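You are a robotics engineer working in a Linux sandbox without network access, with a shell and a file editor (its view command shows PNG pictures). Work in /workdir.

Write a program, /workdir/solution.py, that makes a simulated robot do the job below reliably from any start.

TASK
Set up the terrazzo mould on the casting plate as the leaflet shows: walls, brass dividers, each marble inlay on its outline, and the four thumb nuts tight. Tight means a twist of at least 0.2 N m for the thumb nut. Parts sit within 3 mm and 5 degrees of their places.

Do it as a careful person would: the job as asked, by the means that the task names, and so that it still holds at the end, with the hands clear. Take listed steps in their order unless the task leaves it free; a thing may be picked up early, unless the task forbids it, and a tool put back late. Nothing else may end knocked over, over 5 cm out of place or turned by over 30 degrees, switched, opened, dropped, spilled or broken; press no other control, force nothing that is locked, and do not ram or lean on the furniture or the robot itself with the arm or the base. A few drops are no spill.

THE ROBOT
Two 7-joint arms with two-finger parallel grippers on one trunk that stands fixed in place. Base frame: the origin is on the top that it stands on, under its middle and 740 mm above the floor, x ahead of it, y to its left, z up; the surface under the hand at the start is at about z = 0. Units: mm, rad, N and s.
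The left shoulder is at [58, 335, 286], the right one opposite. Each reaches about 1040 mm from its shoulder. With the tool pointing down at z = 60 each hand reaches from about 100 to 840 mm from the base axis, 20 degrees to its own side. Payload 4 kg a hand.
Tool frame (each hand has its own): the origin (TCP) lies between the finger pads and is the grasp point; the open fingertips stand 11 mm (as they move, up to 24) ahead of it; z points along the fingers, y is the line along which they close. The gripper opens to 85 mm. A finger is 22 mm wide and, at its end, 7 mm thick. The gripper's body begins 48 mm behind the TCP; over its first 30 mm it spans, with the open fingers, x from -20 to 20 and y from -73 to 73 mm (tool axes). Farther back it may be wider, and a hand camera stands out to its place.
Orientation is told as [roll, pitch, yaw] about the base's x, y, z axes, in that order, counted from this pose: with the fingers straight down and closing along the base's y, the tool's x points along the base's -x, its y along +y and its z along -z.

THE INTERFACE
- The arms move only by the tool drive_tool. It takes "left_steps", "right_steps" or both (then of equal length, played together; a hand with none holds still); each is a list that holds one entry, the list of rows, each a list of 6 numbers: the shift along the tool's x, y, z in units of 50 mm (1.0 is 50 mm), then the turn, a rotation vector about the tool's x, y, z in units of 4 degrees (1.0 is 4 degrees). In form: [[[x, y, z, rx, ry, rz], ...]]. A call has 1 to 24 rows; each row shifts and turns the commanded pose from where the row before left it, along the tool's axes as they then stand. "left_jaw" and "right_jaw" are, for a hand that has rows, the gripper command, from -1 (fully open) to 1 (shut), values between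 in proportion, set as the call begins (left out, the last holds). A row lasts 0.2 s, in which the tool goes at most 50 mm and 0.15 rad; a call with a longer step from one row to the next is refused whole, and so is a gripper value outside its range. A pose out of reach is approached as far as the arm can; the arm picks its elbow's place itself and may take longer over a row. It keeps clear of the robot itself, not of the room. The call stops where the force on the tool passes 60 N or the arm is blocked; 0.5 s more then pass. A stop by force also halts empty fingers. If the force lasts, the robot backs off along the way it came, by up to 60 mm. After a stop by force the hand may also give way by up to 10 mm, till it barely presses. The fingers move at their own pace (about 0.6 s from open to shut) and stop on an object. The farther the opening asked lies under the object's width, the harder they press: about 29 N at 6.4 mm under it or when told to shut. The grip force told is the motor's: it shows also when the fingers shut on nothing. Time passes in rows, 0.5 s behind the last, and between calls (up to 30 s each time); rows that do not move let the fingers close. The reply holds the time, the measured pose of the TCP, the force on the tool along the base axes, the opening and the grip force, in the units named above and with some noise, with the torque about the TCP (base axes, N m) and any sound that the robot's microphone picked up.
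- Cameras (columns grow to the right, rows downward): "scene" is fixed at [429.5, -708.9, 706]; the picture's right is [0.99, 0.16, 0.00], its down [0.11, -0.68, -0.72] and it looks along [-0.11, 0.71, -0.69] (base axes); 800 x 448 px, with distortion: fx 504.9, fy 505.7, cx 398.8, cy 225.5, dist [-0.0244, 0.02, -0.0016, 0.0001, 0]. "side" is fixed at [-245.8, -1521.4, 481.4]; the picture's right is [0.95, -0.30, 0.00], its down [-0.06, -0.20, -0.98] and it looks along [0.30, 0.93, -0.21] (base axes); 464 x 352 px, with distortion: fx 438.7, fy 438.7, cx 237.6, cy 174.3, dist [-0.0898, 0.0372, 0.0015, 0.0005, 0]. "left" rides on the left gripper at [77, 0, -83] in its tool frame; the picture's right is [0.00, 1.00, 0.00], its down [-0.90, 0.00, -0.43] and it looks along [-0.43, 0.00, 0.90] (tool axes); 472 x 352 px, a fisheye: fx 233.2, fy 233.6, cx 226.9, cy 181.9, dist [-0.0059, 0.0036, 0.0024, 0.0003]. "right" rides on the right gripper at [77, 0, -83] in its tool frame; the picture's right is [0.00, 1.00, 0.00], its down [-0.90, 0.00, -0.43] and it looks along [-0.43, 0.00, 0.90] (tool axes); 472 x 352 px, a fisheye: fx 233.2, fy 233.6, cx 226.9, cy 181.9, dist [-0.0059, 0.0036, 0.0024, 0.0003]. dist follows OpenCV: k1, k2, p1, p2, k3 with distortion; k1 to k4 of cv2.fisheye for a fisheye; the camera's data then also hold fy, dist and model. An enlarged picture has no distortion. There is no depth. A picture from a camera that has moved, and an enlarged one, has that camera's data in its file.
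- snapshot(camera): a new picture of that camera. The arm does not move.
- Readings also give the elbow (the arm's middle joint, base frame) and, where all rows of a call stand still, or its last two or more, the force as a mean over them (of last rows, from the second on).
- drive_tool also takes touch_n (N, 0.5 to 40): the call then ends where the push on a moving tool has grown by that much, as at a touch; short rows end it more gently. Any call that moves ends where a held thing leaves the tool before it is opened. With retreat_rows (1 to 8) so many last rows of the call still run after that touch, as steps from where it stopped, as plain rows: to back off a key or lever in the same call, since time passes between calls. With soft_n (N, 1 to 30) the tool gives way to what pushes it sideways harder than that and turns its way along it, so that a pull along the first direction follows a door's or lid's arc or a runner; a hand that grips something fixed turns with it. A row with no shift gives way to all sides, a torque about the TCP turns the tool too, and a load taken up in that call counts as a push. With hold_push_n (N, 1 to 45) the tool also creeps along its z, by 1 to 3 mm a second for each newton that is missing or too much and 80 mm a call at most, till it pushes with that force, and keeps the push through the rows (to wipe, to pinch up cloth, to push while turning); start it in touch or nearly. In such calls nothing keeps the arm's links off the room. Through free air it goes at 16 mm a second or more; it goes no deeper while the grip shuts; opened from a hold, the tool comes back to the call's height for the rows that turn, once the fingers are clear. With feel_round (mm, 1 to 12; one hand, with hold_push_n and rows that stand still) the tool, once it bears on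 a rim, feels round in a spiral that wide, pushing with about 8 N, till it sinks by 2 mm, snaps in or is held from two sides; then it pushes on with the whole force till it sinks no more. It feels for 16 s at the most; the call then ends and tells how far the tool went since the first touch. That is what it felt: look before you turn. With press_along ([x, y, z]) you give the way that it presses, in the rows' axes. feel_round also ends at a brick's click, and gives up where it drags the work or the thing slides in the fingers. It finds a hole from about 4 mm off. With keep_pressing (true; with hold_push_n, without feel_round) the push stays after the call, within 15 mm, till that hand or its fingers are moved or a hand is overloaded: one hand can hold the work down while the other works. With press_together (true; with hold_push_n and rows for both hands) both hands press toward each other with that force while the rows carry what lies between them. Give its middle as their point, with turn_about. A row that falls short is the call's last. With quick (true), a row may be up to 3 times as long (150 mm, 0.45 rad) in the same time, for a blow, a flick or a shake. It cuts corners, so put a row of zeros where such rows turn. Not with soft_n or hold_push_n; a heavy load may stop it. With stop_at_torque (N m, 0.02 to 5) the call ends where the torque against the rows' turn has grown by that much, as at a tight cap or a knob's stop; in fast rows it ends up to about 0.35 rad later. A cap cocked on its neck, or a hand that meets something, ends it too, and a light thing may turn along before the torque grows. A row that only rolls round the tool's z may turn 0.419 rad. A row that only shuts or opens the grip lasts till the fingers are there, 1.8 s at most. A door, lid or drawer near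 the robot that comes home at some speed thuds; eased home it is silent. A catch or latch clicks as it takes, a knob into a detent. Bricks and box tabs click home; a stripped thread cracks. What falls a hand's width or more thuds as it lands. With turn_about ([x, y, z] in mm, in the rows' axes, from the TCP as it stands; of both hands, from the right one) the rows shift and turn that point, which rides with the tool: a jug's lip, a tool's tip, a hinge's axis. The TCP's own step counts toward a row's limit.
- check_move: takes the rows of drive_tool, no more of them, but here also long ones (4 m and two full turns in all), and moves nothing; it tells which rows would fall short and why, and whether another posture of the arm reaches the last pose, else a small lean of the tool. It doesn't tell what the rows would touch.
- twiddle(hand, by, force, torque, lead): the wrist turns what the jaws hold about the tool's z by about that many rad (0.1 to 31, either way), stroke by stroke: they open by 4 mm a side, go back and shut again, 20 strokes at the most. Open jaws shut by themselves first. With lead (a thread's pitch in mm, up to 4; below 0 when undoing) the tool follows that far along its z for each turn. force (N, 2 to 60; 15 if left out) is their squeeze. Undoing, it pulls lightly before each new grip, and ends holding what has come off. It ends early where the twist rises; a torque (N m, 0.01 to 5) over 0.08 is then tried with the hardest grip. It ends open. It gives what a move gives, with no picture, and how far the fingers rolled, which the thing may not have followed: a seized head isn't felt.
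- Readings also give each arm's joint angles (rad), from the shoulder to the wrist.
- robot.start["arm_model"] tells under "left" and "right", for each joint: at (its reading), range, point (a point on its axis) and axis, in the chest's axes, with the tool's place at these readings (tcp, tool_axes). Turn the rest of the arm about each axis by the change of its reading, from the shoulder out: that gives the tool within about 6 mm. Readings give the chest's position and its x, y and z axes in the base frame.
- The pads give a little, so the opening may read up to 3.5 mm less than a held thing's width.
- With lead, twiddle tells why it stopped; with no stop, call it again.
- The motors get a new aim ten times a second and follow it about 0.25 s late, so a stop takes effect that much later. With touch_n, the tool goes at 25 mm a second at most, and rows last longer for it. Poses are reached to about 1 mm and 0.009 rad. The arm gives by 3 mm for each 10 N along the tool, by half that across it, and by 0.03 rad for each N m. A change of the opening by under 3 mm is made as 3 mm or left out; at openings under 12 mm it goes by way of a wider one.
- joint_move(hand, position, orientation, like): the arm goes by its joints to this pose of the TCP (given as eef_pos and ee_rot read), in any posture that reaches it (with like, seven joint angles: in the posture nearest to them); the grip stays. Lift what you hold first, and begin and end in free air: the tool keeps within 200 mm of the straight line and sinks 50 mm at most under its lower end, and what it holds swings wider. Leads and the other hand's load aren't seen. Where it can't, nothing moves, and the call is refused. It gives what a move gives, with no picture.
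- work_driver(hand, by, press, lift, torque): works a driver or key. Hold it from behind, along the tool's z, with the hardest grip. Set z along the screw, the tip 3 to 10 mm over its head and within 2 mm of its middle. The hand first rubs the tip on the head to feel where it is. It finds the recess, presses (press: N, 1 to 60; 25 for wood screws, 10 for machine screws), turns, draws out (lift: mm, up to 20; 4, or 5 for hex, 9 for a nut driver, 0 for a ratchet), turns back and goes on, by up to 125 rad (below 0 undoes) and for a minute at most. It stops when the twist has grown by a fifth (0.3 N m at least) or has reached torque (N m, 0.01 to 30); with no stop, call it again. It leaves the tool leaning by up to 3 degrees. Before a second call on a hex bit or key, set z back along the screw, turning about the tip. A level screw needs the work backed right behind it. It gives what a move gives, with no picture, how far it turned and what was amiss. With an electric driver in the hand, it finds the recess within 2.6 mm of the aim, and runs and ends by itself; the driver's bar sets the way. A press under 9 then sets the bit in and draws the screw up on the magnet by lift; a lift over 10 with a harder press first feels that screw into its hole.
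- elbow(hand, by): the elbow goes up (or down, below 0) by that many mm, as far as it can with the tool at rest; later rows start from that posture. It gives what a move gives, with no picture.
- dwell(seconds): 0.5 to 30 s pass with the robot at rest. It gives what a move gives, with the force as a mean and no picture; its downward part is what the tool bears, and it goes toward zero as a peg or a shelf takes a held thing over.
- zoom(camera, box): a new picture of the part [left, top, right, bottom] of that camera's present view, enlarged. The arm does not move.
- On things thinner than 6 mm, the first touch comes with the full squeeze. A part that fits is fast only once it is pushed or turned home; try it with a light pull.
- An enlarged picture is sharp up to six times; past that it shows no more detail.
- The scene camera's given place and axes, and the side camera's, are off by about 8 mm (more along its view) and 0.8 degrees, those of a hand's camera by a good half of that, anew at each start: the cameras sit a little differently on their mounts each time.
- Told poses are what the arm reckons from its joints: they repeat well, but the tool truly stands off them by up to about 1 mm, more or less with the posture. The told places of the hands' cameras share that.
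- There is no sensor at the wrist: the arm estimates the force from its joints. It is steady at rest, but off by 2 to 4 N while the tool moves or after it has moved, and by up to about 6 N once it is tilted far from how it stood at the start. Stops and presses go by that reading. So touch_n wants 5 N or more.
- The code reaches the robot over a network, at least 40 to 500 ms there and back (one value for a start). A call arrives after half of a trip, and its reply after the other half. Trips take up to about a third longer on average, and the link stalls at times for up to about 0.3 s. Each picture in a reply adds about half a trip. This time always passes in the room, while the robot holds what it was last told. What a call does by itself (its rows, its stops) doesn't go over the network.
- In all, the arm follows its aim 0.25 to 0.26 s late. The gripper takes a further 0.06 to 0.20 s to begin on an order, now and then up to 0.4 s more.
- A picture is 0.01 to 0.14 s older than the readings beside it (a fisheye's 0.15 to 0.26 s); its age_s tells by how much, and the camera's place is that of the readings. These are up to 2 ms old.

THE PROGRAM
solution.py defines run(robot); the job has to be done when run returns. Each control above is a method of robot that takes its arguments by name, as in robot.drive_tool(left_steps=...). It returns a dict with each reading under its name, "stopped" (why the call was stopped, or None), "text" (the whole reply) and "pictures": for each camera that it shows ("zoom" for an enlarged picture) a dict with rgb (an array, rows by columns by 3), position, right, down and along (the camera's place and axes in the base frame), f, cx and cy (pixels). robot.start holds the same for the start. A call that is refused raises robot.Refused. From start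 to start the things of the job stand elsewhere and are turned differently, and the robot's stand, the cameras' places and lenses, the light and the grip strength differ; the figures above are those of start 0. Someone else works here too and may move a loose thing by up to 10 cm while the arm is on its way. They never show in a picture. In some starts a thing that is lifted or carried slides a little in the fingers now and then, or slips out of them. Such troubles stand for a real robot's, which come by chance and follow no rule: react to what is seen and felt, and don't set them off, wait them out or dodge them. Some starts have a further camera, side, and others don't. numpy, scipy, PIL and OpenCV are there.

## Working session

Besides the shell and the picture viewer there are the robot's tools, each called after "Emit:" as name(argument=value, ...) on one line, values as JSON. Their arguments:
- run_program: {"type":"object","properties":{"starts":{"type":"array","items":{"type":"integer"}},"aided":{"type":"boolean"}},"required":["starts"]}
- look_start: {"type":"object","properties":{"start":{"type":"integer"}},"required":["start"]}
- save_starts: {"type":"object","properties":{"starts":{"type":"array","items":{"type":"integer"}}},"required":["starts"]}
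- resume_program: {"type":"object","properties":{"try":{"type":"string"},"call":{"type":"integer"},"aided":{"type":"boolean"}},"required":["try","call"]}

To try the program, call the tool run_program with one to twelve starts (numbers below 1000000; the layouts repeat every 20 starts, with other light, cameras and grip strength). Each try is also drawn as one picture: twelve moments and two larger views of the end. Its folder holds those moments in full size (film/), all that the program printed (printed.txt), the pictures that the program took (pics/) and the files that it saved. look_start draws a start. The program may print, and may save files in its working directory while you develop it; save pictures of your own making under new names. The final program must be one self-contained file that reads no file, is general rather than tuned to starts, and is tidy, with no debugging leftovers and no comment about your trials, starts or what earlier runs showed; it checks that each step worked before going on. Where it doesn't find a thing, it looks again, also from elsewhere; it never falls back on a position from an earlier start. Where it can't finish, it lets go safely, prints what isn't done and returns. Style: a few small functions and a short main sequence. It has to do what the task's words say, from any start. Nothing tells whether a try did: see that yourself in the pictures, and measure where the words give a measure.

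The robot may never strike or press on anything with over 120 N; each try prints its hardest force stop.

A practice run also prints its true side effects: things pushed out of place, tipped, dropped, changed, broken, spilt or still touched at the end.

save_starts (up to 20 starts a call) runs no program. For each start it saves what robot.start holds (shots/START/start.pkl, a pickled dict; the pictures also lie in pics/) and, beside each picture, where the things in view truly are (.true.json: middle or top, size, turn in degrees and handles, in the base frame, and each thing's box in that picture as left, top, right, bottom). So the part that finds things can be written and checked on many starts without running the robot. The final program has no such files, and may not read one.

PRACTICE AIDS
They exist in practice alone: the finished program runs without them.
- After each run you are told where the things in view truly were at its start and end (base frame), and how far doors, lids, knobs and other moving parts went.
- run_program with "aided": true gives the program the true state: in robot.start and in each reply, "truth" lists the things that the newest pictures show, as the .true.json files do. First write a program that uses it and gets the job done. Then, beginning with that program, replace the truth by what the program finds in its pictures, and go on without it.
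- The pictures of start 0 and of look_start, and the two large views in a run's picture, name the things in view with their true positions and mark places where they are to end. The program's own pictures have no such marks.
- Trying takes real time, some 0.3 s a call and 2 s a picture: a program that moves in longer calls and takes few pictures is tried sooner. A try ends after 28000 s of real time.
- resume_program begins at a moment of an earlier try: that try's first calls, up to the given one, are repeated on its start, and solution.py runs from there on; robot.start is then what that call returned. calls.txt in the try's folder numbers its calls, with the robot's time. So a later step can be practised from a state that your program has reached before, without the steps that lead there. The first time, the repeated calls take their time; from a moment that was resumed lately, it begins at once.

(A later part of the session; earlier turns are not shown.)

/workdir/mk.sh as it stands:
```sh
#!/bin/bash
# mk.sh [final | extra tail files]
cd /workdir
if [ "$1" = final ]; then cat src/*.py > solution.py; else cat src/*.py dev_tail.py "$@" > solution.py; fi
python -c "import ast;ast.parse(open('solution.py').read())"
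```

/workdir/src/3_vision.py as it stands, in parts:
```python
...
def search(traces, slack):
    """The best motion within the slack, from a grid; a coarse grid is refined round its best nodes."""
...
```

```bash
cd /workdir; sed -n 575,600p runs/035_start74/log.txt | cut -c1-200; cat dev_tail.py | head -150; cat t77.py
```

```text
  set_in
     #447 r 24  t760 [355.6, -288.1, 104.5] F [0.0, 0.3, -1.0] g 26.0 J -0.3 0.4 -0.5 2.3 0.3 0.6 1.1    
     #448 r 2  t761 [355.8, -288.1, 104.7] F [0.0, 0.3, -0.9] g 26.0 J -0.3 0.4 -0.5 2.3 0.3 0.6 1.1    
     #449 r 2  t762 [355.7, -287.4, 105.5] F [0.2, 0.5, -0.6] g 26.0 J -0.2 0.4 -0.5 2.3 0.3 0.6 1.1    
    held 450 black hexagon inlay 0.80 [355.6, -287.5, 63.9, -0.1, 0.1, 89.1] d [-0.0, 0.0, -0.2, 0.0, -0.0, -0.8] 
    fit [450] mould 0.73 [385.4, -201.2, 15.0, 0.0, 0.0, -90.0] d [0.8, 0.7, 0.0, 0.0, 0.0, 0.1] 
     #451 r 2  t764 [356.5, -287.5, 88.2] F [0.9, -0.6, -2.3] g 26.0 J -0.2 0.4 -0.5 2.3 0.4 0.5 1.0    
    held 452 black hexagon inlay 0.74 [356.0, -287.6, 46.6, 0.4, 0.0, 89.8] d [-0.1, -0.0, 0.0, -0.0, -0.0, 0.1] 
    fit [452] mould 0.73 [385.1, -201.3, 15.0, 0.0, 0.0, -90.0] d [0.9, 0.4, 0.0, 0.0, 0.0, 0.2] 
     #453 r 2  t765 [356.0, -288.6, 89.0] F [0.0, -1.3, 0.2] g 26.0 J -0.2 0.4 -0.5 2.3 0.4 0.5 1.1    
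    settled [0.4, 0.3, 0.4, -0.1, 0.1, 0.1]
     #454 r 10 {'touch_n': 7.0} t768 [356.4, -288.9, 75.0] F [2.1, 1.3, -1.0] g 26.0 J -0.2 0.5 -0.4 2.3 0.4 0.5 1.0    
     #455 r 2  t769 [356.9, -287.9, 74.9] F [2.1, 0.9, -0.8] g 26.0 J -0.2 0.5 -0.4 2.3 0.4 0.5 1.0    
     #456 r 2  t770 [356.9, -287.9, 74.9] F [2.1, 0.9, -0.8] g 26.0 J -0.2 0.5 -0.4 2.3 0.4 0.5 1.0    
     #457 r 2  t771 [355.8, -287.5, 74.8] F [1.9, 0.3, -0.6] g 26.0 J -0.2 0.5 -0.4 2.3 0.4 0.5 1.0    
     #458 r 2  t772 [355.7, -288.5, 75.7] F [1.2, 2.0, -1.1] g 26.0 J -0.2 0.5 -0.4 2.3 0.4 0.5 1.0    
    settled [0.3, 0.6, 0.1, -0.1, -0.0, 0.1]
     #459 r 14 {'touch_n': 7.0} t775 [356.5, -289.0, 56.7] F [0.1, 1.1, 0.0] g 26.0 J -0.1 0.5 -0.4 2.3 0.5 0.4 1.0   STOP in row 13 (right hand): touch 
     #460 r 1 {'right_jaw': 0.3} t776 [357.5, -289.4, 56.4] F [0.0, 0.7, -0.8] g 29.5 J -0.1 0.5 -0.4 2.3 0.5 0.4 1.0    
     #461 r 9  t779 [357.5, -288.2, 111.4] F [3.1, 1.7, -1.0] g 29.5 J -0.3 0.4 -0.5 2.2 0.3 0.6 1.1    
  inspect
    fit [462] mould 0.76 [385.3, -200.8, 15.0, 0.0, 0.0, -90.0] d [0.4, 0.6, 0.0, 0.0, 0.0, 0.1] 
    fit [462] black hexagon inlay 0.85 [357.6, -289.1, 15.0, -0.0, -0.0, 89.6] d [-1.3, -1.4, -0.0, -0.0, -0.0, -0.4] 
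PUT blue round inlay [-29.0, 29.0] call 462 real 1189
  approach
  plan blue round inlay right c3.6 off0 d18 p0 r0 o41  [362.0, -393.3, -0.0, -0.0, 0.0, 90.0]


# ======== dev only
import sys as _sys, time as _time, pickle as _pickle, traceback as _tb
np.set_printoptions(precision=2, suppress=True, linewidth=200)
_S = {'n': 0, 'pic': 0, 'bench': None, 'views': []}
def _pp(T): return np.r_[T[:3, 3], np.degrees(Rotation.from_matrix(T[:3, :3]).as_euler('xyz'))].round(1).tolist()
def _tw(a, b): t = between(a, b); return np.r_[t[:3], np.degrees(t[3:])].round(1).tolist()
def _log(*a): print(*a, file=_S['log'], flush=True)
class _Robot:
    def __init__(s, r): s.r = r; s.start = r.start; s.Refused = r.Refused
    def __getattr__(s, name):
        def f(**k):
            r = getattr(s.r, name)(**k); _S['n'] += 1
            hand = k.get('hand') or k.get('camera') or [x.split('_')[0] for x in k if x.endswith('_steps')][0]
            o = {a: (round(b, 2) if isinstance(b, float) else b) for a, b in k.items() if not a.endswith('_steps') and a not in ('hand', 'camera')}
            if name == 'check_move':
                if 'fall short' in r['text']: _log('     #%d check' % _S['n'], r['text'][:300])
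            elif name == 'zoom': _S['pic'] += 1; _S['truth'] = r.get('truth'); _S['recent'] = (_S.get('recent', []) + [r.get('truth') or []])[-6:]
            else:
                rows = k.get(hand + '_steps', [[]])[0]
                _log('     #%d %s %s%d' % (_S['n'], hand[0], '' if name == 'drive_tool' else name, len(rows)), o or '', 't%.0f' % r['time'], r[hand + '_eef_pos'], 'F', r[hand + '_contact_force'], 'g', r[hand + '_finger_gap'], 'J', ' '.join('%.1f' % a for a in r[hand + '_joint angles']), ('LOWELBOW %s' % r[hand + '_elbow']) if r[hand + '_elbow'][2] < 260 else '', ('T', r[hand + '_torque'], r['text'].split('time')[0][:300]) if name == 'twiddle' else '',
                     ('STOP ' + str(r['stopped']).replace('the force on the tool changed by as much as was asked', 'touch').split('; the commanded pose')[0][8:]) if r['stopped'] else '', {a: b for a, b in r.items() if not a.startswith(('left_', 'right_', 'chest')) and 'joints allow' not in a and 'stopped in' not in a and 'so far' not in a and a not in ('text', 'stopped', 'time', 'pictures', 'truth')} or '')
            return r
        return f
def _wrap(name, before=None, after=None, owner=None):
    f = getattr(owner, name) if owner else globals()[name]
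    def g(*a, **k):
        if before: before(*a, **k)
        r = f(*a, **k)
        if after: after(r, *a, **k)
        return r
    setattr(owner, name, g) if owner else globals().__setitem__(name, g)
def _show(p):
    g = p.grip; tip = apply(g, [0, 0, tip_reach(width_of(p.thing.kind))])
    return '%s c%.1f off%.0f d%.0f p%.0f r%.0f o%.0f %s' % (p.arm.name, p.cost, tip[0], p.thing.kind.height - tip[2], np.degrees(np.arcsin(g[2, 0])), np.degrees(np.arcsin(g[2, 1])), p.opening, 'RELAY' if p.target is None else '')
def _saw(v, arm, box):
    v.number = _S['n']
    with open('views.pkl', 'ab') as f:
        _pickle.dump(dict(n=_S['n'], jpg=cv2.imencode('.png', v.raw)[1], f=v.focal, c=v.centre, truth=_S.get('truth'), hand=arm.name, tcp=arm.pose, gap=arm.gap), f)
_vi = View.__init__
def _vinit(s, picture, *a): _vi(s, picture, *a); s.raw = picture['rgb']
View.__init__ = _vinit
def _true(t, wide=False):
    tr = sum(_S.get('recent', []), []) if wide else _S.get('truth') or []
    tr = tr.get('things', []) if isinstance(tr, dict) else tr
    c = apply(t.pose, [0, 0, t.kind.half[2]]); near = [x for x in tr if 'centre' in x and x['name'].split()[0] in t.kind.name]
    if not near: return ''
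    x = min(near, key=lambda x: norm(c - x['centre'])); d = (x['centre'] - c) @ t.pose[:3, :3]
    return 'TRUE %s yaw %.0f tilt %s' % (d.round(1).tolist(), wrap(x.get('yaw', 0) - np.degrees(heading(t.pose)), 360 / (t.kind.symmetry or 360)), x.get('tilt'))
def _name(k): return k.name + ('/%d' % [norm((l.rest - k.rest).ravel()) < 1e-6 for l in lies_of(k.part)].index(True) if k.righted else '')
_K = {_name(k): k for k in PARTS + [PLATE, RACK, JAR, LEAFLET, BACK] + [l for p in PARTS for l in lies_of(p)]}
def _fitted(t, views, kind, guess, slack, solids=()):
    if _S['bench'].furniture and len(views) <= 3 and not _S.get('quiet'):
        _log('    fit', [v.number for v in views], _name(kind), '%.2f' % t.score, _pp(t.pose), 'd', _tw(guess, t.pose), _true(t))
        with open('fits.pkl', 'ab') as f: _pickle.dump(dict(views=[v.number for v in views], kind=_name(kind), guess=guess, slack=slack, pose=t.pose, score=t.score, solids=[(s.pose, s.half, s.corner) for s in solids]), f)
def _state(b): return dict(n=_S['n'], plate=b.plate, cams={a.name: (a.camera.mount, a.camera.balance) for a in b.arms}, **{k: [(_name(t.kind), t.pose) for t in getattr(b, k)] for k in ('furniture', 'loose', 'placed')})
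def _dump(b):
    with open('states.pkl', 'ab') as f: _pickle.dump(_state(b), f)
def _restore(b, st):
    K = _K; b.plate = st['plate']; _S['n'] = st['n']
    for a in b.arms: a.camera.mount, a.camera.balance = st['cams'][a.name]
    for k in ('furniture', 'loose', 'placed'): setattr(b, k, [Thing(K[n], p) for n, p in st[k]])
_wrap('__init__', after=lambda r, b, robot: _S.update(bench=b), owner=Bench)
_wrap('view', after=_saw, owner=Arm)
_wrap('fit', after=_fitted)
def _quiet(f):
    def g(*a, **k):
        q = _S.get('quiet'); _S['quiet'] = True; _S['seen'] = [v.number for v in a[1 if isinstance(a[0], Bench) else 0]]
        try: return f(*a, **k)
        finally: _S['quiet'] = q
    return g
def _hush(f):
    def g(*a, **k):
        q = _S.get('quiet'); _S['quiet'] = True
        try: r = f(*a, **k); _log('    elsewhere %.2f' % r); return r
        finally: _S['quiet'] = q
    return g
score_elsewhere = _hush(score_elsewhere)
Bench.find_level = _quiet(Bench.find_level); find_leaning = _quiet(find_leaning)
def _brief(t): return (_name(t.kind), round(float(t.score), 2), np.round(_pp(t.pose)).astype(int).tolist(), _true(t, True))
def _stock1(r, b, found):
    new = [t for t in b.loose + b.placed if t not in _S['before']]
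    _log('  found', found[0].kind.name if found else '', _S['seen'], [_brief(t) for t in new], 'next', [_brief(t)[:3] for t in sorted(found, key=lambda t: -t.score) if t not in new][:2] if b.lost else '')
_wrap('enter', lambda b, found: _S.update(before=b.loose + b.placed), _stock1, owner=Bench)
_wrap('best_drag', after=lambda r, a, t, *s: _log('  DRAG', _brief(t), r[2]))
_wrap('unwind', lambda a: _log('  UNWIND'), owner=Arm)
_wrap('find_furniture', lambda *a: _S.update(quiet=True), lambda r, *a: (_S.update(quiet=False), _log('  furniture', [(t.kind.name, round(float(t.score), 2), _pp(t.pose)[:2]) for t in r])))
def _held1(t, arm, views, solids, *a):
    _S.update(quiet=False); _log('    held', views[0].number, t.kind.name, '%.2f' % t.score, _pp(t.pose), 'd', _tw(arm.held.pose, t.pose), _true(t))
    with open('fits.pkl', 'ab') as f: _pickle.dump(dict(views=[views[0].number], kind=t.kind.name, guess=arm.held.pose, slack=[0.05, 1, 1], pose=t.pose, score=t.score, solids=[(s.pose, s.half, s.corner) for s in solids]), f)
_wrap('held_as_seen', lambda *a: _S.update(quiet=True), _held1)
def _looking(b, kind):
    near = b.lost
    _log(' LOOK_FOR', kind.name, near and _pp(near.pose)[:3]); _dump(b); _S['looks'] = _S.get('looks', 0) + 1
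    if _S.get('failed'): raise KeyboardInterrupt
def _lookfail(f):
    def g(*a):
        try: return f(*a)
        except Trouble: _S['failed'] = True; raise
    return g
look_for = _lookfail(look_for)
_wrap('look_for', _looking)
_wrap('look_closer', lambda b, p, h: (_dump(b), _log('  look_closer', np.round(p), h)))
def _check1(r, b, views):
    _S['quiet'] = False; gone = [t for t in _S['was'] if t not in b.placed]
    _log('  checked', [v.number for v in views], ' '.join(_S['offs']))
    if gone: _log('  !! STRUCK', [_brief(t) for t in gone])
_wrap('check', lambda b, v: _S.update(quiet=True, was=list(b.placed), offs=[]), _check1, owner=Bench)
_wrap('seen_off', after=lambda r, v, t, *a: _S.get('offs', []).append('%s %.2f %.1f;' % (t.kind.name[:2], _S['score'], r)))
_wrap('fit', after=lambda t, *a: _S.update(score=t.score))
_wrap('doubt', lambda b, t: _log('  DOUBT', _brief(t)), owner=Bench)
_ti = Trouble.__init__
def _tinit(s, what, lost=None): _ti(s, what, lost); _log('  !!', what[:150], 'call', _S['n'])
Trouble.__init__ = _tinit
_wrap('choose', after=lambda r, *a: _log('  plan', _name(r[0].thing.kind), _show(r[0]), _pp(r[0].pose)))
_wrap('bring', lambda b, kind, place, *a: (_dump(b), _log('PUT', kind.name, _pp(inverse(b.plate) @ place)[:2], 'call', _S['n'], 'real %.0f' % (_time.time() - _S['t0']))))
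for _n in ('pick', 'set_in', 'set_down', 'approach', 'tighten', 'inspect', 'free_hands', 'hand_over', 'withdraw'): _wrap(_n, lambda *a, _n=_n, **k: _log('  ' + _n))
_wrap('settle', after=lambda r, arm, goal: _log('    settled', _tw(arm.pose, goal)), owner=Arm)
_run = run
def run(robot):
    _S['log'] = open('log.txt', 'w'); _S['t0'] = _time.time()
    try: globals().get('_main', _run)(_Robot(robot))
    except (Trouble, KeyboardInterrupt) as t: _log('GAVE UP', t)
    except Exception: _log(_tb.format_exc()); print(_tb.format_exc()[-120:])
    _dump(_S['bench']); _log('END real %.0f cpu %.0f calls %d pics %d' % (_time.time() - _S['t0'], _time.process_time(), _S['n'], _S['pic']))
import glob,re,collections,sys
C=collections.defaultdict(list)
for f in sorted(glob.glob('runs/%s_*/log.txt'%sys.argv[1])):
    kind=None;n=None
    for l in open(f):
        if l.startswith('PUT'): kind=' '.join(l.split()[1:3])
        if l.startswith('  set_in'): n=0
        elif n is not None and re.search(r"#\d+ [lr] (9|10|11) \{'touch_n': 7",l): n+=1
        elif n is not None and re.match(r'  (inspect|tighten|!!)',l):
            C[kind].append(str(n)+('!' if '!!' in l else '')+('(%s)'%f.split('start')[1].split('/')[0] if n>1 else '')); n=None
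for k,v in C.items(): print(k,dict(collections.Counter(v)))
```

```bash
cd /workdir; cat > t85.py <<'E'
import glob,re,sys,numpy as np
vals=[];fin=[]
for run in sys.argv[1:]:
  for f in sorted(glob.glob('runs/%s_*/log.txt'%run)):
    L=open(f).read().split('\n')
    for i,l in enumerate(L):
        if l.startswith('  inspect') and i+2<len(L) and 'inlay' in L[i+2] and ' d [' in L[i+2]:
            d=eval(re.search(r' d (\[[^\]]*\])',L[i+2]).group(1))
            vals.append((np.hypot(d[0],d[1]),abs(d[5]),f))
    ch=[l for l in L if l.startswith('  checked')]
    if ch: fin+= [(float(x.split()[-1]),x.split()[0],f) for x in re.sub(r'.*\] ','',ch[-1]).split(';') if x.strip() and x.split()[0] in('bl','re','gr')]
v=np.array([x[:2] for x in vals]); print(len(v)); print(np.histogram(v[:,0],[0,.5,1,1.25,1.5,1.75,2,2.5,3,10])); print(np.histogram(v[:,1],[0,.5,1,1.5,2,2.5,3,4,5,10]))
print(np.histogram([x[0] for x in fin],[0,.5,1,1.25,1.5,1.75,2,2.5,3,10])); print(sorted(fin)[-6:])
E
python t85.py 035 032 024; sed -n 1,207p src/5_arm.py
```

```text
287
(array([122, 139,  22,   2,   1,   1,   0,   0,   0]), array([ 0.  ,  0.5 ,  1.  ,  1.25,  1.5 ,  1.75,  2.  ,  2.5 ,  3.  ,
       10.  ]))
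(array([227,  45,  14,   1,   0,   0,   0,   0,   0]), array([ 0. ,  0.5,  1. ,  1.5,  2. ,  2.5,  3. ,  4. ,  5. , 10. ]))
(array([ 74, 162,  33,  11,   7,   1,   0,   0,   0]), array([ 0.  ,  0.5 ,  1.  ,  1.25,  1.5 ,  1.75,  2.  ,  2.5 ,  3.  ,
       10.  ]))
[(1.5, 'gr', 'runs/032_start79/log.txt'), (1.5, 're', 'runs/032_start62/log.txt'), (1.6, 'bl', 'runs/024_start57/log.txt'), (1.6, 'bl', 'runs/035_start88/log.txt'), (1.6, 're', 'runs/035_start75/log.txt'), (1.9, 'bl', 'runs/035_start74/log.txt')]


# ---------------------------------------------------------------- the arms

WRIST = 310.0                    # from the TCP back to the wrist's centre
HIGH = 320.0                     # a height of the TCP that clears all on the bench
CARRY = 42.0                     # a load's height that clears a loose part wherever it stands
ROW = np.array([50.0] * 3 + [np.radians(4)] * 3)


@functools.cache
def hand_points(gap):
    return np.vstack([solid.skin(4 if solid.pose[2, 3] > -20 else 14) for solid in hand_solids(gap)])


def rows_along(poses):
    return [[float(value) for value in between(a, b) / ROW] for a, b in zip(poses, poses[1:])]


class Arm:
    """One arm. Its long moves are planned in polar terms round its own foot."""

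    def __init__(self, robot, name, readings):
        self.robot, self.name, self.readings = robot, name, readings
        self.load = None         # the thing that it holds, with its pose in the tool frame
        self.mate = None         # the other arm
        model = robot.start["arm_model"][name]
        self.shoulder = np.r_[model["point"][0][:2], 0] + robot.start["chest position"]
        self.swing_sense = np.sign(model["axis"][0][2])
        self.roll_sense = np.sign(np.dot(model["axis"][6], model["tool_axes"][2]))
        self.side = np.sign(self.shoulder[1])
        self.column = post(50, 0, 340, *self.shoulder[:2])
        self.lens = robot.start["pictures"][name]
        self.camera = Camera(inverse(self.pose) @ told_pose(self.lens))
        self.rest = frame(110, self.side * 630, HIGH, self.side * PI / 2) @ DOWN

    def reading(self, what):
        return self.readings[f"{self.name}_{what}"]

    @property
    def pose(self):
        pose = frame(*self.reading("eef_pos"))
        pose[:3, :3] = Rotation.from_euler("xyz", self.reading("ee_rot")).as_matrix() * [-1, 1, -1]
        return pose

    @property
    def gap(self):
        return float(np.clip(self.reading("finger_gap"), 0, 85))

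    @property
    def held(self):
        return Thing(self.load.kind, self.pose @ self.load.pose)

    @property
    def solids(self):
        return [solid.moved(self.pose) for solid in hand_solids(self.gap)] + (self.held.solids if self.load else [])

    @property
    def wound(self):
        """Whether the upper arm or the forearm has turned so far about itself that a joint may run into its end."""
        joints = np.abs(self.reading("joint angles"))
        return (joints[2] > 1.2 or joints[4] > 2.2) and not self.load

    def ask(self, control, **arguments):
        try:
            return getattr(self.robot, control)(**arguments)
        except self.robot.Refused as refusal:
            raise Trouble(f"{control} was refused: {refusal}") from refusal

    def call(self, control, **arguments):
        """Runs a control that moves the arm, and checks that the load is still there."""
        reply = self.ask(control, **arguments)
        self.readings.update(reply)
        if self.load and self.gap < self.load.kind.half[1]:
            lost, self.load = self.held, None
            raise Trouble(f"the {lost.kind.name} slipped out", lost)
        return reply

    def drive(self, poses, **options):
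        """Goes through the poses; tells why it was stopped, if it was."""
        rows = rows_along([self.pose, *poses])
        for first in range(0, len(rows), 24):
            stopped = self.call("drive_tool", **{self.name + "_steps": [rows[first:first + 24]]}, **options)["stopped"]
            if stopped:
                return stopped
        return None

    def line(self, goal, step=30.0, **options):
        start, twist = self.pose, between(self.pose, goal)
        count = int(max(norm(twist[:3]) / step, norm(twist[3:]) / 0.1)) + 1
        return self.drive([start @ motion(twist * share) for share in np.linspace(0, 1, count + 1)[1:]] + [goal], **options)

    def move(self, goal, step=30.0):
        """A straight move that has to get through."""
        self.expect(goal, self.line(goal, step))

    def expect(self, goal, stopped):
        if stopped or norm(between(self.pose, goal)[:3]) > 10:
            raise Trouble(stopped or "the arm fell short")

    def settle(self, goal):
        """Works off what is left of the error, down to the smallest step that the arm makes."""
        for _ in range(4):
            error = between(self.pose, goal)
            large = np.abs(error) > [0.5, 0.5, 0.8, 0.007, 0.007, 0.005]
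            if not large.any():
                return
            self.move(self.pose @ motion(error * np.where(large, 0.8, 0.2)))

    def unwind(self):
        joints, (_, bearing, _, spin) = self.reading("joint angles"), self.polar(self.pose)[:4]
        like = [self.swing_sense * bearing, 0, 0, joints[3], 0, abs(joints[5]), -self.roll_sense * spin]
        self.call("joint_move", hand=self.name, position=self.reading("eef_pos"), orientation=self.reading("ee_rot"),
                  like=[float(angle) for angle in like])

    def holding(self, pose):
        """The tool's pose that brings the load to this pose."""
        return pose @ inverse(self.load.pose)

    def open_to(self, gap):
        self.drive([self.pose], **{self.name + "_jaw": float(np.clip(1 - gap / 42.5, -1, 1))})

    def polar(self, pose):
        """The wrist's radius and bearing, the TCP's height, and the tool's spin and lean against that bearing."""
        wrist = (apply(pose, [0, 0, -WRIST]) - self.shoulder)[:2]
        bearing = np.arctan2(wrist[1], wrist[0])
        local = frame(yaw=-bearing) @ pose
        lean = unit(np.array([local[1, 2], -local[0, 2], 0])) * np.arccos(np.clip(-local[2, 2], -1, 1))
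        return np.r_[norm(wrist), bearing, pose[2, 3], heading(motion(np.r_[0, 0, 0, -lean]) @ local), lean[:2]]

    def unpolar(self, values):
        radius, bearing, height, spin = values[:4]
        pose = frame(yaw=bearing) @ motion(np.r_[0, 0, 0, values[4:], 0]) @ frame(yaw=spin) @ DOWN
        pose[:3, 3] = *(apply(frame(*self.shoulder, bearing), [radius, 0, 0]) + WRIST * pose[:3, 2])[:2], height
        return pose

    def stretch(self, pose):
        return norm(apply(pose, [0, 0, -WRIST]) - self.shoulder)

    def strain(self, pose):
        """How awkward the pose is: 0 at ease, infinite out of reach."""
        stretch = self.stretch(pose)
        if not 262 < stretch < 715:
            return np.inf
        radius, bearing, _, spin = np.abs(self.polar(pose)[:4])
        if radius < 200 or bearing > 2.6 or spin > 2.75:
            return np.inf
        return max(0, 300 - stretch, stretch - 620) / 40 + max(0, spin - 2.3) * 4 + stretch / 2000

    def route(self, goal, solids, lowest=0.0):
        """The lowest way to the goal on which the hand and its load keep clear of the solids."""
        start, end = self.polar(self.pose), self.polar(goal)
        roll = self.roll_sense * self.reading("joint angles")[6]
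        start[3] = wrap(start[3] + roll) - roll
        body, solids = hand_points(self.gap)[::2], [*solids, *self.mate.solids]
        if self.load:
            skin = apply(self.load.pose, self.load.kind.skin)
            body = np.vstack([body, skin, skin + np.outer(np.abs(skin[:, 0]), [0, 0, 0.07])])
            lowest = max(lowest, start[2] + CARRY - apply(self.pose, skin)[:, 2].min())
        margin = min(12, *(clearance(apply(pose, body), solids) - 1.5 for pose in (self.pose, goal)))
        low = max(lowest, min(start[2], end[2]))
        for height in np.arange(low, max(low, HIGH) + 40, 25):
            for radius in (None, 400, 265):
                keys = np.array([start, start, start, end, end, end])
                keys[1:5, 2] = np.maximum(keys[1:5, 2], height)
                keys[2:4, 0] = radius or keys[2:4, 0]
                poses = [pose for a, b in zip(keys, keys[1:]) for pose in self.sweep(a, b)]
                if all(250 < self.stretch(pose) < 728 for pose in poses):
                    if clearance(np.array([apply(pose, body) for pose in poses]), solids) > margin:
                        return poses[1::2] + [goal]
        return None

    def sweep(self, a, b):
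        """Poses between two sets of polar values, two to a row, with a pause at the end."""
        change = np.abs(b - a)
        length = norm([change[0], change[1] * max(a[0], b[0]), change[2]]) + norm(change[4:]) * WRIST
        count = np.ceil(max(length / 38, (abs(b[1] + b[3] - a[1] - a[3]) + norm(change[4:])) / 0.13) - 1e-9)
        return [self.unpolar(a + (b - a) * min(1, k / (2 * count))) for k in range(1, 2 * int(count) + 3) if count]

    def reaches(self, poses):
        poses = poses[:-2][::len(poses) // 20 + 1] + poses[-2:]
        reply = self.ask("check_move", **{self.name + "_steps": [rows_along([self.pose, *poses])]})
        return "fall short" not in reply["text"]

    def follow(self, route):
        if not route:
            raise Trouble("the arm has no clear way")
        self.expect(route[-1], self.drive(route))

    def travel(self, goal, solids, lowest=0.0):
        self.follow(self.route(goal, solids, lowest))

    def view(self, box):
        """An enlarged picture of a part of the hand camera's view."""
        box = np.clip(box, 0, self.lens["rgb"].shape[1::-1] * 2)
        picture = self.ask("zoom", camera=self.name, box=[int(side) for side in box])["pictures"]["zoom"]
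        return View(picture, self.camera, self.pose, self.gap)

    def view_of(self, points):
        local = apply(inverse(self.pose @ self.camera.mount), points)
        angle = np.minimum(np.arctan2(norm(local[:, :2]), local[:, 2]), 0.8)
        pixels = unit(local[:, :2]) * angle[:, None] * self.lens["f"] + (self.lens["cx"], self.lens["cy"])
        pixels = np.clip(pixels, 20, np.array(self.lens["rgb"].shape[1::-1]) - 20)
        return self.view(np.r_[pixels.min(0) - 20, pixels.max(0) + 20])

    def wide_views(self):
        return [self.view(box) for box in ([50, 45, 240, 235], [214, 45, 404, 235])]
```

```bash
cd /workdir; ./mk.sh final; cp solution.py old/final_036.py; wc solution.py; python -m pyflakes solution.py 2>&1 | head; grep -n -i -E "open\(|print\(|pickle|truth|start [0-9]|trial|debug|TODO" solution.py; cat src/1_geometry.py; cat src/2_things.py
```

```text
 1857 11200 88030 solution.py
python3.13: No module named pyflakes
494:        """The edge strength under the model for each of many trial motions."""
1856:        print(f"Not done, as {trouble}. Still to be set: {left}.")
"""Sets up the terrazzo mould: walls, dividers, inlays and thumb nuts, in the leaflet's order.

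Lengths are in mm. A pose is a 4 x 4 matrix in the base frame. A thing's own frame has its
origin under its middle, x along its length and z up.
"""
import contextlib
import functools
import heapq
import itertools
from dataclasses import dataclass, field, replace

import cv2
import numpy as np
from scipy import ndimage, optimize
from scipy.spatial.transform import Rotation

PI = np.pi
DOWN = np.diag([1.0, -1.0, -1.0, 1.0])


class Trouble(Exception):
    """A step didn't go as planned; `lost` is a thing that is no longer where it was."""

    def __init__(self, what, lost=None):
        super().__init__(what)
        self.lost = lost


# ---------------------------------------------------------------- geometry

def frame(x=0.0, y=0.0, z=0.0, yaw=0.0):
    c, s = np.cos(yaw), np.sin(yaw)
    return np.array([[c, -s, 0, x], [s, c, 0, y], [0, 0, 1, z], [0, 0, 0, 1.0]])


def motion(twist):
    """The pose for a shift and a rotation vector."""
    pose = frame(*twist[:3])
    pose[:3, :3] = Rotation.from_rotvec(twist[3:]).as_matrix()
    return pose


def turn(axis, angle):
    return motion(np.eye(6)[3 + axis] * angle)


def raised(pose, height):
    return frame(z=height) @ pose


def between(a, b):
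    """The shift and rotation vector from pose a to pose b, in a's axes."""
    step = inverse(a) @ b
    return np.r_[step[:3, 3], Rotation.from_matrix(step[:3, :3]).as_rotvec()]


def inverse(pose):
    return np.linalg.inv(pose)


def apply(pose, points):
    return np.asarray(points, float) @ pose[:3, :3].T + pose[:3, 3]


def heading(pose):
    return np.arctan2(pose[1, 0], pose[0, 0])


def wrap(angle, period=2 * PI):
    return (angle + period / 2) % period - period / 2


def norm(vectors):
    return np.linalg.norm(vectors, axis=-1)


def unit(vectors):
    return vectors / np.maximum(norm(vectors), 1e-9)[..., None]


def grid(*axes):
    return np.stack(np.meshgrid(*axes, indexing="ij"), -1).reshape(-1, len(axes))


# ---------------------------------------------------------------- solids

@dataclass
class Solid:
    """A box with its middle at pose; its upright edges are rounded with radius `corner`."""
    pose: np.ndarray
    half: np.ndarray
    corner: float = 0.0

    def moved(self, pose):
        return Solid(pose @ self.pose, self.half, self.corner)

    def distance(self, points):
        out = np.abs(apply(inverse(self.pose), points)) - self.half
        flat = out[..., :2] + self.corner
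        side = norm(np.maximum(flat, 0)) + np.minimum(flat.max(-1), 0) - self.corner
        both = np.stack([side, out[..., 2]], -1)
        return norm(np.maximum(both, 0)) + np.minimum(both.max(-1), 0)

    def hides(self, points, eye):
        start = apply(inverse(self.pose), eye)
        ray = apply(inverse(self.pose), points) - start + 1e-9
        a, b = (-self.half - start) / ray, (self.half - start) / ray
        enter, leave = np.minimum(a, b).max(-1), np.maximum(a, b).min(-1)
        return (enter < leave) & (enter > 0) & (enter < 1 - 1.5 / norm(ray))

    def skin(self, spacing):
        """Points all over the surface."""
        points = grid(*[np.linspace(-h, h, int(2 * h / spacing) + 2) for h in self.half])
        points = points[(np.abs(points) > self.half - 1e-6).any(1)]
        core = np.clip(points[:, :2], self.corner - self.half[:2], self.half[:2] - self.corner)
        bulge = points[:, :2] - core
        points[:, :2] = core + unit(bulge) * np.minimum(norm(bulge), self.corner)[:, None]
        return apply(self.pose, points)


def box(xs, ys, zs, corner=0.0):
    ends = np.array([xs, ys, zs], float)
    return Solid(frame(*ends.mean(1)), np.abs(ends[:, 1] - ends[:, 0]) / 2, corner)


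def post(radius, bottom, top, x=0.0, y=0.0):
    return box((x - radius, x + radius), (y - radius, y + radius), (bottom, top), radius)


def clearance(points, solids):
    """The least distance from any of the points to any of the solids, up to 40."""
    points = np.ascontiguousarray(points.reshape(-1, 3).T)
    low, high, least = points.min(1), points.max(1), 40.0
    for solid in solids:
        middle, extent = solid.pose[:3, 3], np.abs(solid.pose[:3, :3]) @ solid.half + max(least, 0)
        if (middle + extent > low).all() and (middle - extent < high).all():
            near = (np.abs(points - middle[:, None]) < extent[:, None]).all(0)
            least = solid.distance(points[:, near].T).min(initial=least)
    return least


def tip_reach(gap):
    """How far the fingertips stand ahead of the TCP at this opening."""
    return 11 + 0.93 * (np.sqrt(57.1 ** 2 - (gap / 2 - 4.9) ** 2) - 43)


def hand_solids(gap):
    """The fingers with their links, the gripper's body and its cameras, in the tool frame."""
    tip, solids = tip_reach(gap), []
    for side in (1, -1):
        for width, inner, outer, zs in ((11, 0, 7, (tip - 39, tip)), (8, 7, 13, (tip - 39, tip - 7)),
                                        (18, 4, 18, (-55, tip - 40)), (13, 18, 33, (-55, tip - 42)),
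                                        (13, 33, max(34, 56 - gap / 2), (-55, tip - 54))):
            solids.append(box((-width, width), side * (gap / 2 + np.array([inner, outer])), zs))
    return solids + [box((-20, 20), (-73, 73), (-92, -56)), box((-52, 38), (-42, 42), (-120, -80), 25),
                     box((58, 98), (-18, 18), (-118, -78)), box((35, 78), (-46, 46), (-170, -130)),
                     post(44, -310, -120)]


# ---------------------------------------------------------------- what the things look like

def ngon(sides, radius, x=0.0, y=0.0):
    angles = np.arange(sides) * 2 * PI / sides
    return np.c_[x + radius * np.cos(angles), y + radius * np.sin(angles)]


def oblong(length, width, slots=(), depth=0.0):
    """An outline, anticlockwise, with slots (middle, width) cut into its +y side."""
    x, y = length / 2, width / 2
    corners = [(-x, y), (-x, -y), (x, -y), (x, y)]
    for middle, wide in sorted(slots, reverse=True):
        a, b = middle + wide / 2, middle - wide / 2
        corners += [(a, y), (a, y - depth), (b, y - depth), (b, y)]
    return np.array(corners, float)


def edge(a, b, faces=((0, 0, 1), (0, 0, 1)), style=0, spacing=2.5):
    """Samples along an edge, a row each: point, direction, the two faces' normals and the style.

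    Style 0 is a step in colour, 1 a printed line, 2 an edge that shows only in silhouette.
    """
    a, b = np.array(a, float), np.array(b, float)
    count = max(1, int(norm(b - a) / spacing))
    shares = (np.arange(count) + 1.0) / (count + 1)
    return np.array([np.r_[a + (b - a) * t, unit(b - a), faces[0], faces[1], style] for t in shares])


def moved_edges(pose, edges):
    vectors = [edges[:, k:k + 3] @ pose[:3, :3].T for k in (3, 6, 9)]
    return np.column_stack([apply(pose, edges[:, :3]), *vectors, edges[:, 12]])


def sides_of(outline):
    for a, b in zip(outline, np.roll(outline, -1, 0)):
        yield a, b, np.r_[unit(b - a)[::-1] * [1, -1], 0]


def marks(outline, z, style=0, up=1):
    faces = [(0, 0, up)] * 2
    return np.vstack([edge([*a, z], [*b, z], faces, style) for a, b, _ in sides_of(outline)])


def prism(outline, bottom, top, spacing=2.5):
    sides, rows = list(sides_of(outline)), []
    for (a, b, out), (_, _, before) in zip(sides, sides[-1:] + sides):
        fine = spacing if norm(b - a) > 15 or len(outline) > 28 else 1.2
        rows += [edge([*a, top], [*b, top], [out, (0, 0, 1)], 0, fine),
                 edge([*a, bottom], [*b, bottom], [out, (0, 0, -1)], 0, 2 * fine),
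                 edge([*a, bottom], [*a, top], [out, before], 2, 3)]
    return np.vstack(rows)


def notches(places, half_width, ys, z, up=1):
    return np.vstack([edge((x + side * half_width, ys[0], z), (x + side * half_width, ys[1], z), [(0, 0, up)] * 2, 0, 0.7)
                      for x in places for side in (1, -1)])


@dataclass(eq=False)
class Kind:
    name: str
    colour: str
    outline: np.ndarray          # of the top face
    height: float
    symmetry: int                # turns about z that leave it alike; 0 for a round thing
    count: int
    edges: np.ndarray = None
    solids: list = None
    core: tuple = ()             # solids that hide some of its own edges
    righted: "Kind" = None       # of a fallen thing: how it stands after the next quarter turn
    rest: np.ndarray = field(default_factory=frame)  # the upright part's frame in this one's

    def __post_init__(self):
        self.half = np.r_[self.outline.max(0), self.height / 2]
        self.small = self.half[0] < 20
        self.top = np.c_[grid(np.linspace(-0.8, 0.8, 9), [-0.4, 0, 0.4]) * self.half[:2], np.full(27, self.height)]
        if self.edges is None:
            self.edges = prism(self.outline * (1 - 0.3 / self.half[1]), 0.3, self.height - 0.3)
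        if self.solids is None:
            corner = {0: self.half[0], 6: 11}.get(self.symmetry, 0)
            self.solids = [Solid(frame(z=self.height / 2), self.half, corner)]

    @property
    def part(self):
        return self.righted.part if self.righted else self

    @property
    def turns(self):
        """The turns about z that leave it alike."""
        count = self.symmetry or 24
        return [frame(yaw=2 * PI * k / count) for k in range(count)]

    def skin(self):
        return self.solids[0].skin(6)

    def gripped(self):
        """The kind with more weight on its cross edges, which alone tell how it lies along the fingers."""
        across = (np.abs(self.edges[:, 4]) > 0.9) | self.small
        return replace(self, edges=np.vstack([self.edges[~across][::3], *[self.edges[across]] * 3]))

    def moved(self, pose):
        return replace(self, edges=moved_edges(pose, self.edges), core=[solid.moved(pose) for solid in self.core])


def side_wall():
    outline = oblong(306, 24, [(x, 6) for x in (-58, 0, 58)] + [(-121, 13.4), (121, 13.4)], 5)
    holes = [marks(ngon(20, 4.5, x), z, up=up) for x in (-139, 139) for z, up in ((28, 1), (0, -1))]
    lips = [notches((-58, 0, 58), 1.9, (7, 12), 25.5), notches((-121, 121), 5.5, (7, 12), 25.5)]
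    return Kind("side wall", "white", outline, 28, 1, 2, np.vstack([prism(outline, 0, 28, 4), *holes, *lips]),
                core=[box((-130, 130), (-10, 6.5), (1, 27.5))])


def end_wall():
    """A wall whose slotted side is bevelled at the top, beside the slot and at both ends."""
    bottom = oblong(122.6, 9.6, [(0, 3.8)], 3.8)
    half = np.array([(61.2, -4.8), (61.2, 1), (60.1, 1), (60.1, 4.8), (3.1, 4.8), (3.1, 1)])
    top = np.vstack([half, half[::-1] * [-1, 1]])
    rows = [edges[np.abs(edges[:, 2] - z) < span] for edges, z, span in
            ((prism(top, 0, 27.7), 27.7, 0.1), (prism(bottom, 0.2, 25.7), 0, 25.6))]
    return Kind("end wall", "orange", oblong(123, 10, [(0, 6)], 4), 28, 1, 2, np.vstack([*rows, notches([0], 1.9, (1, 5), 25.5)]),
                core=[box((-30, 30), (-3, 0.5), (1, 27))])


def divider(name, length, count, top_notches=()):
    """A strip with bevelled lower corners; the parts between top notches are bevelled above too."""
    x = length / 2
    top = [(x, 22), (x - 1.2, 24)] if top_notches else [(x, 24)]
    notch = ((3.1, 24), (1.9, 22), (-1.9, 22), (-3.1, 24))
    top += [(middle + dx, z) for middle in top_notches for dx, z in notch if middle + dx > 0]
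    half = np.array([(x - 1.2, 0), (x, 2), *top])
    sides = list(sides_of(np.vstack([half, half[::-1] * [-1, 1]])))
    rows = []
    for (a, b, out), (_, _, before) in zip(sides, sides[-1:] + sides):
        rows += [edge([*a, z], [*b, z], [out, (0, 0, np.sign(z))]) for z in (-1.6, 1.6) if norm(b - a) > 5]
        rows += [edge([*a, -1.5], [*a, 1.5], [out, before], 0, 0.7)]
    return Kind(name, "brass", oblong(length, 3), 24, 2, count, moved_edges(turn(0, PI / 2), np.vstack(rows)))


def nut():
    edges = np.vstack([prism(ngon(32, 13.75), 7, 18.1), marks(ngon(24, 4.35), 18.1)])
    return Kind("thumb nut", "brass", ngon(32, 14), 19, 0, 4, edges, core=[post(9.5, 7.5, 17.5)])


def fallen(kind, tip, symmetry, righted=None, more_edges=()):
    """The kind as it lies on the bench after tipping over by this turn."""
    edges = np.vstack([kind.edges, *more_edges])
    if kind.symmetry:
        edges[:, 12] = 0
    points = apply(tip, edges[:, :3])
    low, size = points.min(0), np.ptp(points, axis=0)
    rest = frame(*-low - size * [0.5, 0.5, 0]) @ tip
    outline = oblong(*size[:2]) if symmetry else kind.outline
    return Kind(kind.name, kind.colour, outline, size[2], symmetry, kind.count, moved_edges(rest, edges),
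                core=[solid.moved(rest) for solid in kind.core], righted=righted or kind, rest=rest)


@functools.cache
def lies_of(kind):
    """The ways in which a dropped part can come to rest other than upright."""
    if kind is NUT:
        collar = [prism(ngon(32, 8.2), -0.7, 7), marks(ngon(24, 4.35), -0.7, up=-1)]
        on_rim, leaning = [fallen(kind, turn(1, np.radians(angle)), 1, None, collar) for angle in (90, 58.5)]
        return [on_rim, leaning, fallen(kind, turn(1, PI), 0, on_rim, collar)]
    if kind in INLAYS:
        return [] if kind is RED else [fallen(kind, turn(1, PI / 2) @ turn(2, PI / 6), 2)]
    if kind in DIVIDERS:
        cuts = notches((-58, 0, 58), 1.9, (12, 22), 1.5) if kind is LONG_DIVIDER else notches([0, 0], 1.9, (2, 12), 1.5)
        face = np.vstack([cuts, edge((-kind.half[0], 2, 1.5), (kind.half[0], 2, 1.5))])
        return [fallen(kind, turn(0, -PI / 2), 1, None, [moved_edges(turn(0, PI / 2), face)])]
    block = prism(oblong(*2 * kind.half[:2] - 0.3), 0.15, kind.height - 0.15, 4)
    slots_up, slots_down = [fallen(replace(kind, edges=block), turn(0, side * PI / 2), 1, kind) for side in (1, -1)]
    return [replace(slots_up, edges=np.vstack([slots_up.edges, slot_lines(kind)])), slots_down]


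def slot_lines(wall):
    """The edges of the slots of a wall that lies with them upward."""
    slots = [((-58, 0, 58), 1.9), ((-121, 121), 5.5)] if wall is SIDE_WALL else [([0], 1.9)]
    return np.vstack([notches(places, half_width, (-11, 11), 2 * wall.half[1])[::3] for places, half_width in slots])


def plate():
    lines = [marks(shape, 0, style=1) for shape in PLATE_MARKS]
    tips = [marks(ngon(16, 3.35, x, y), STUD) for x, y in STUDS]
    solids = [box((-165, 165), (-100, 100), (-PLATE_TOP, 0))] + [post(4, 0, STUD, x, y) for x, y in STUDS]
    return Kind("plate", "white", oblong(330, 200), 0, 2, 1, np.vstack(lines + tips), solids)


def leaflet():
    """A sheet on a stand; its frame lies under the middle of the foot edge, with y to the back."""
    lean = frame(z=2) @ turn(0, np.radians(60))
    corners = apply(lean, [(-212, 304, 0), (-212, 0, 0), (212, 0, 0), (212, 304, 0)])
    edges = np.vstack([edge(a, b, [lean[:3, 2]] * 2, spacing=6) for a, b in zip(corners, corners[1:])])
    solids = [box((-214, 214), (0, 306), (-8, 0)).moved(lean), box((-214, 214), (0, 200), (0, 4)),
              box((-214, 214), (40, 152), (0, 65)), box((-214, 214), (90, 152), (0, 150))]
    return Kind("leaflet", "white", oblong(424, 4), 2, 1, 1, edges, solids)


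PLATE_TOP, STUD, RACK_TOP = 15.0, 41.3, 18.0
STUDS = [(x, y) for y in (70, -70) for x in (139, -139)]
SIDE_WALL, END_WALL, NUT = side_wall(), end_wall(), nut()
LONG_DIVIDER, SHORT_DIVIDER = divider("long divider", 238, 1, (58, 0)), divider("short divider", 123, 3)
BLACK = Kind("black hexagon inlay", "black", ngon(6, 15), 24, 6, 2)
BLUE = Kind("blue round inlay", "blue", ngon(32, 13), 24, 0, 2)
RED = Kind("red square inlay", "red", oblong(24, 24), 24, 4, 2)
GREEN = Kind("green round inlay", "green", ngon(32, 13), 24, 0, 2)
WALLS, DIVIDERS, INLAYS = [SIDE_WALL, END_WALL], [LONG_DIVIDER, SHORT_DIVIDER], [BLACK, BLUE, RED, GREEN]

# The leaflet's plan in the plate's frame: x runs to the reader's right, y away from the reader.
HALF_TURNS = (frame(), frame(yaw=PI))
INLAY_PLACES = [(kind, half @ frame(x, 29, 0, PI / 4 * (kind is RED)))
                for kind, x in zip(INLAYS, (-87, -29, 29, 87)) for half in HALF_TURNS]
STEPS = [[(SIDE_WALL, half @ frame(y=-70)) for half in HALF_TURNS],
         [(END_WALL, half @ frame(x=121, yaw=PI / 2)) for half in HALF_TURNS],
         [(LONG_DIVIDER, frame())],
         [(SHORT_DIVIDER, frame(x=x, yaw=PI / 2)) for x in (-58, 0, 58)],
         INLAY_PLACES,
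         [(NUT, frame(x, y, 28)) for x, y in STUDS]]
PLACES = sum(STEPS, [])
PARTS = [*WALLS, *DIVIDERS, *INLAYS, NUT]

PLATE_MARKS = [{BLACK: ngon(6, 17.05), RED: ngon(4, 18.9)}.get(kind, ngon(32, 14.95)) + pose[:2, 3]
               for kind, pose in INLAY_PLACES]
PLATE, LEAFLET = plate(), leaflet()
JAR = Kind("jar", "black", ngon(32, 37), 95, 0, 1)
RACK = Kind("rack", "green", oblong(160, 109), 6, 2, 1,
            np.vstack([marks(oblong(160, 109), 6)] + [marks(oblong(160, 18) + (0, y), RACK_TOP) for y in (-45, 45)]),
            [box((-80, 80), (-55, 55), (0, 6))] + [box((-80, 80), (y - 9, y + 9), (0, RACK_TOP)) for y in (-45, 45)])
BACK = Kind("wall of the room", "white", oblong(1200, 2), 0, 1, 1, edge((-650, 0, 0), (600, 0, 0), spacing=6),
            [box((-1500, 1500), (0, 200), (0, 1500))])
TABLE = box((-2000, 2000), (-2000, 2000), (-100, 0))
TRUNK = [post(49, 0, 60), box((-130, 62), (-32, 32), (0, 120)),
         box((-22, 22), (-22, 22), (0, 900)).moved(frame(z=100) @ turn(1, -0.24))]


@dataclass(eq=False)
class Thing:
    kind: Kind
    pose: np.ndarray
    score: float = 1.0

    @property
    def solids(self):
        return [solid.moved(self.pose) for solid in self.kind.solids]

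    @property
    def lengthwise(self):
        return (self.pose @ self.kind.rest)[:3, 0]


def solids_of(things):
    return [solid for thing in things for solid in thing.solids]
```

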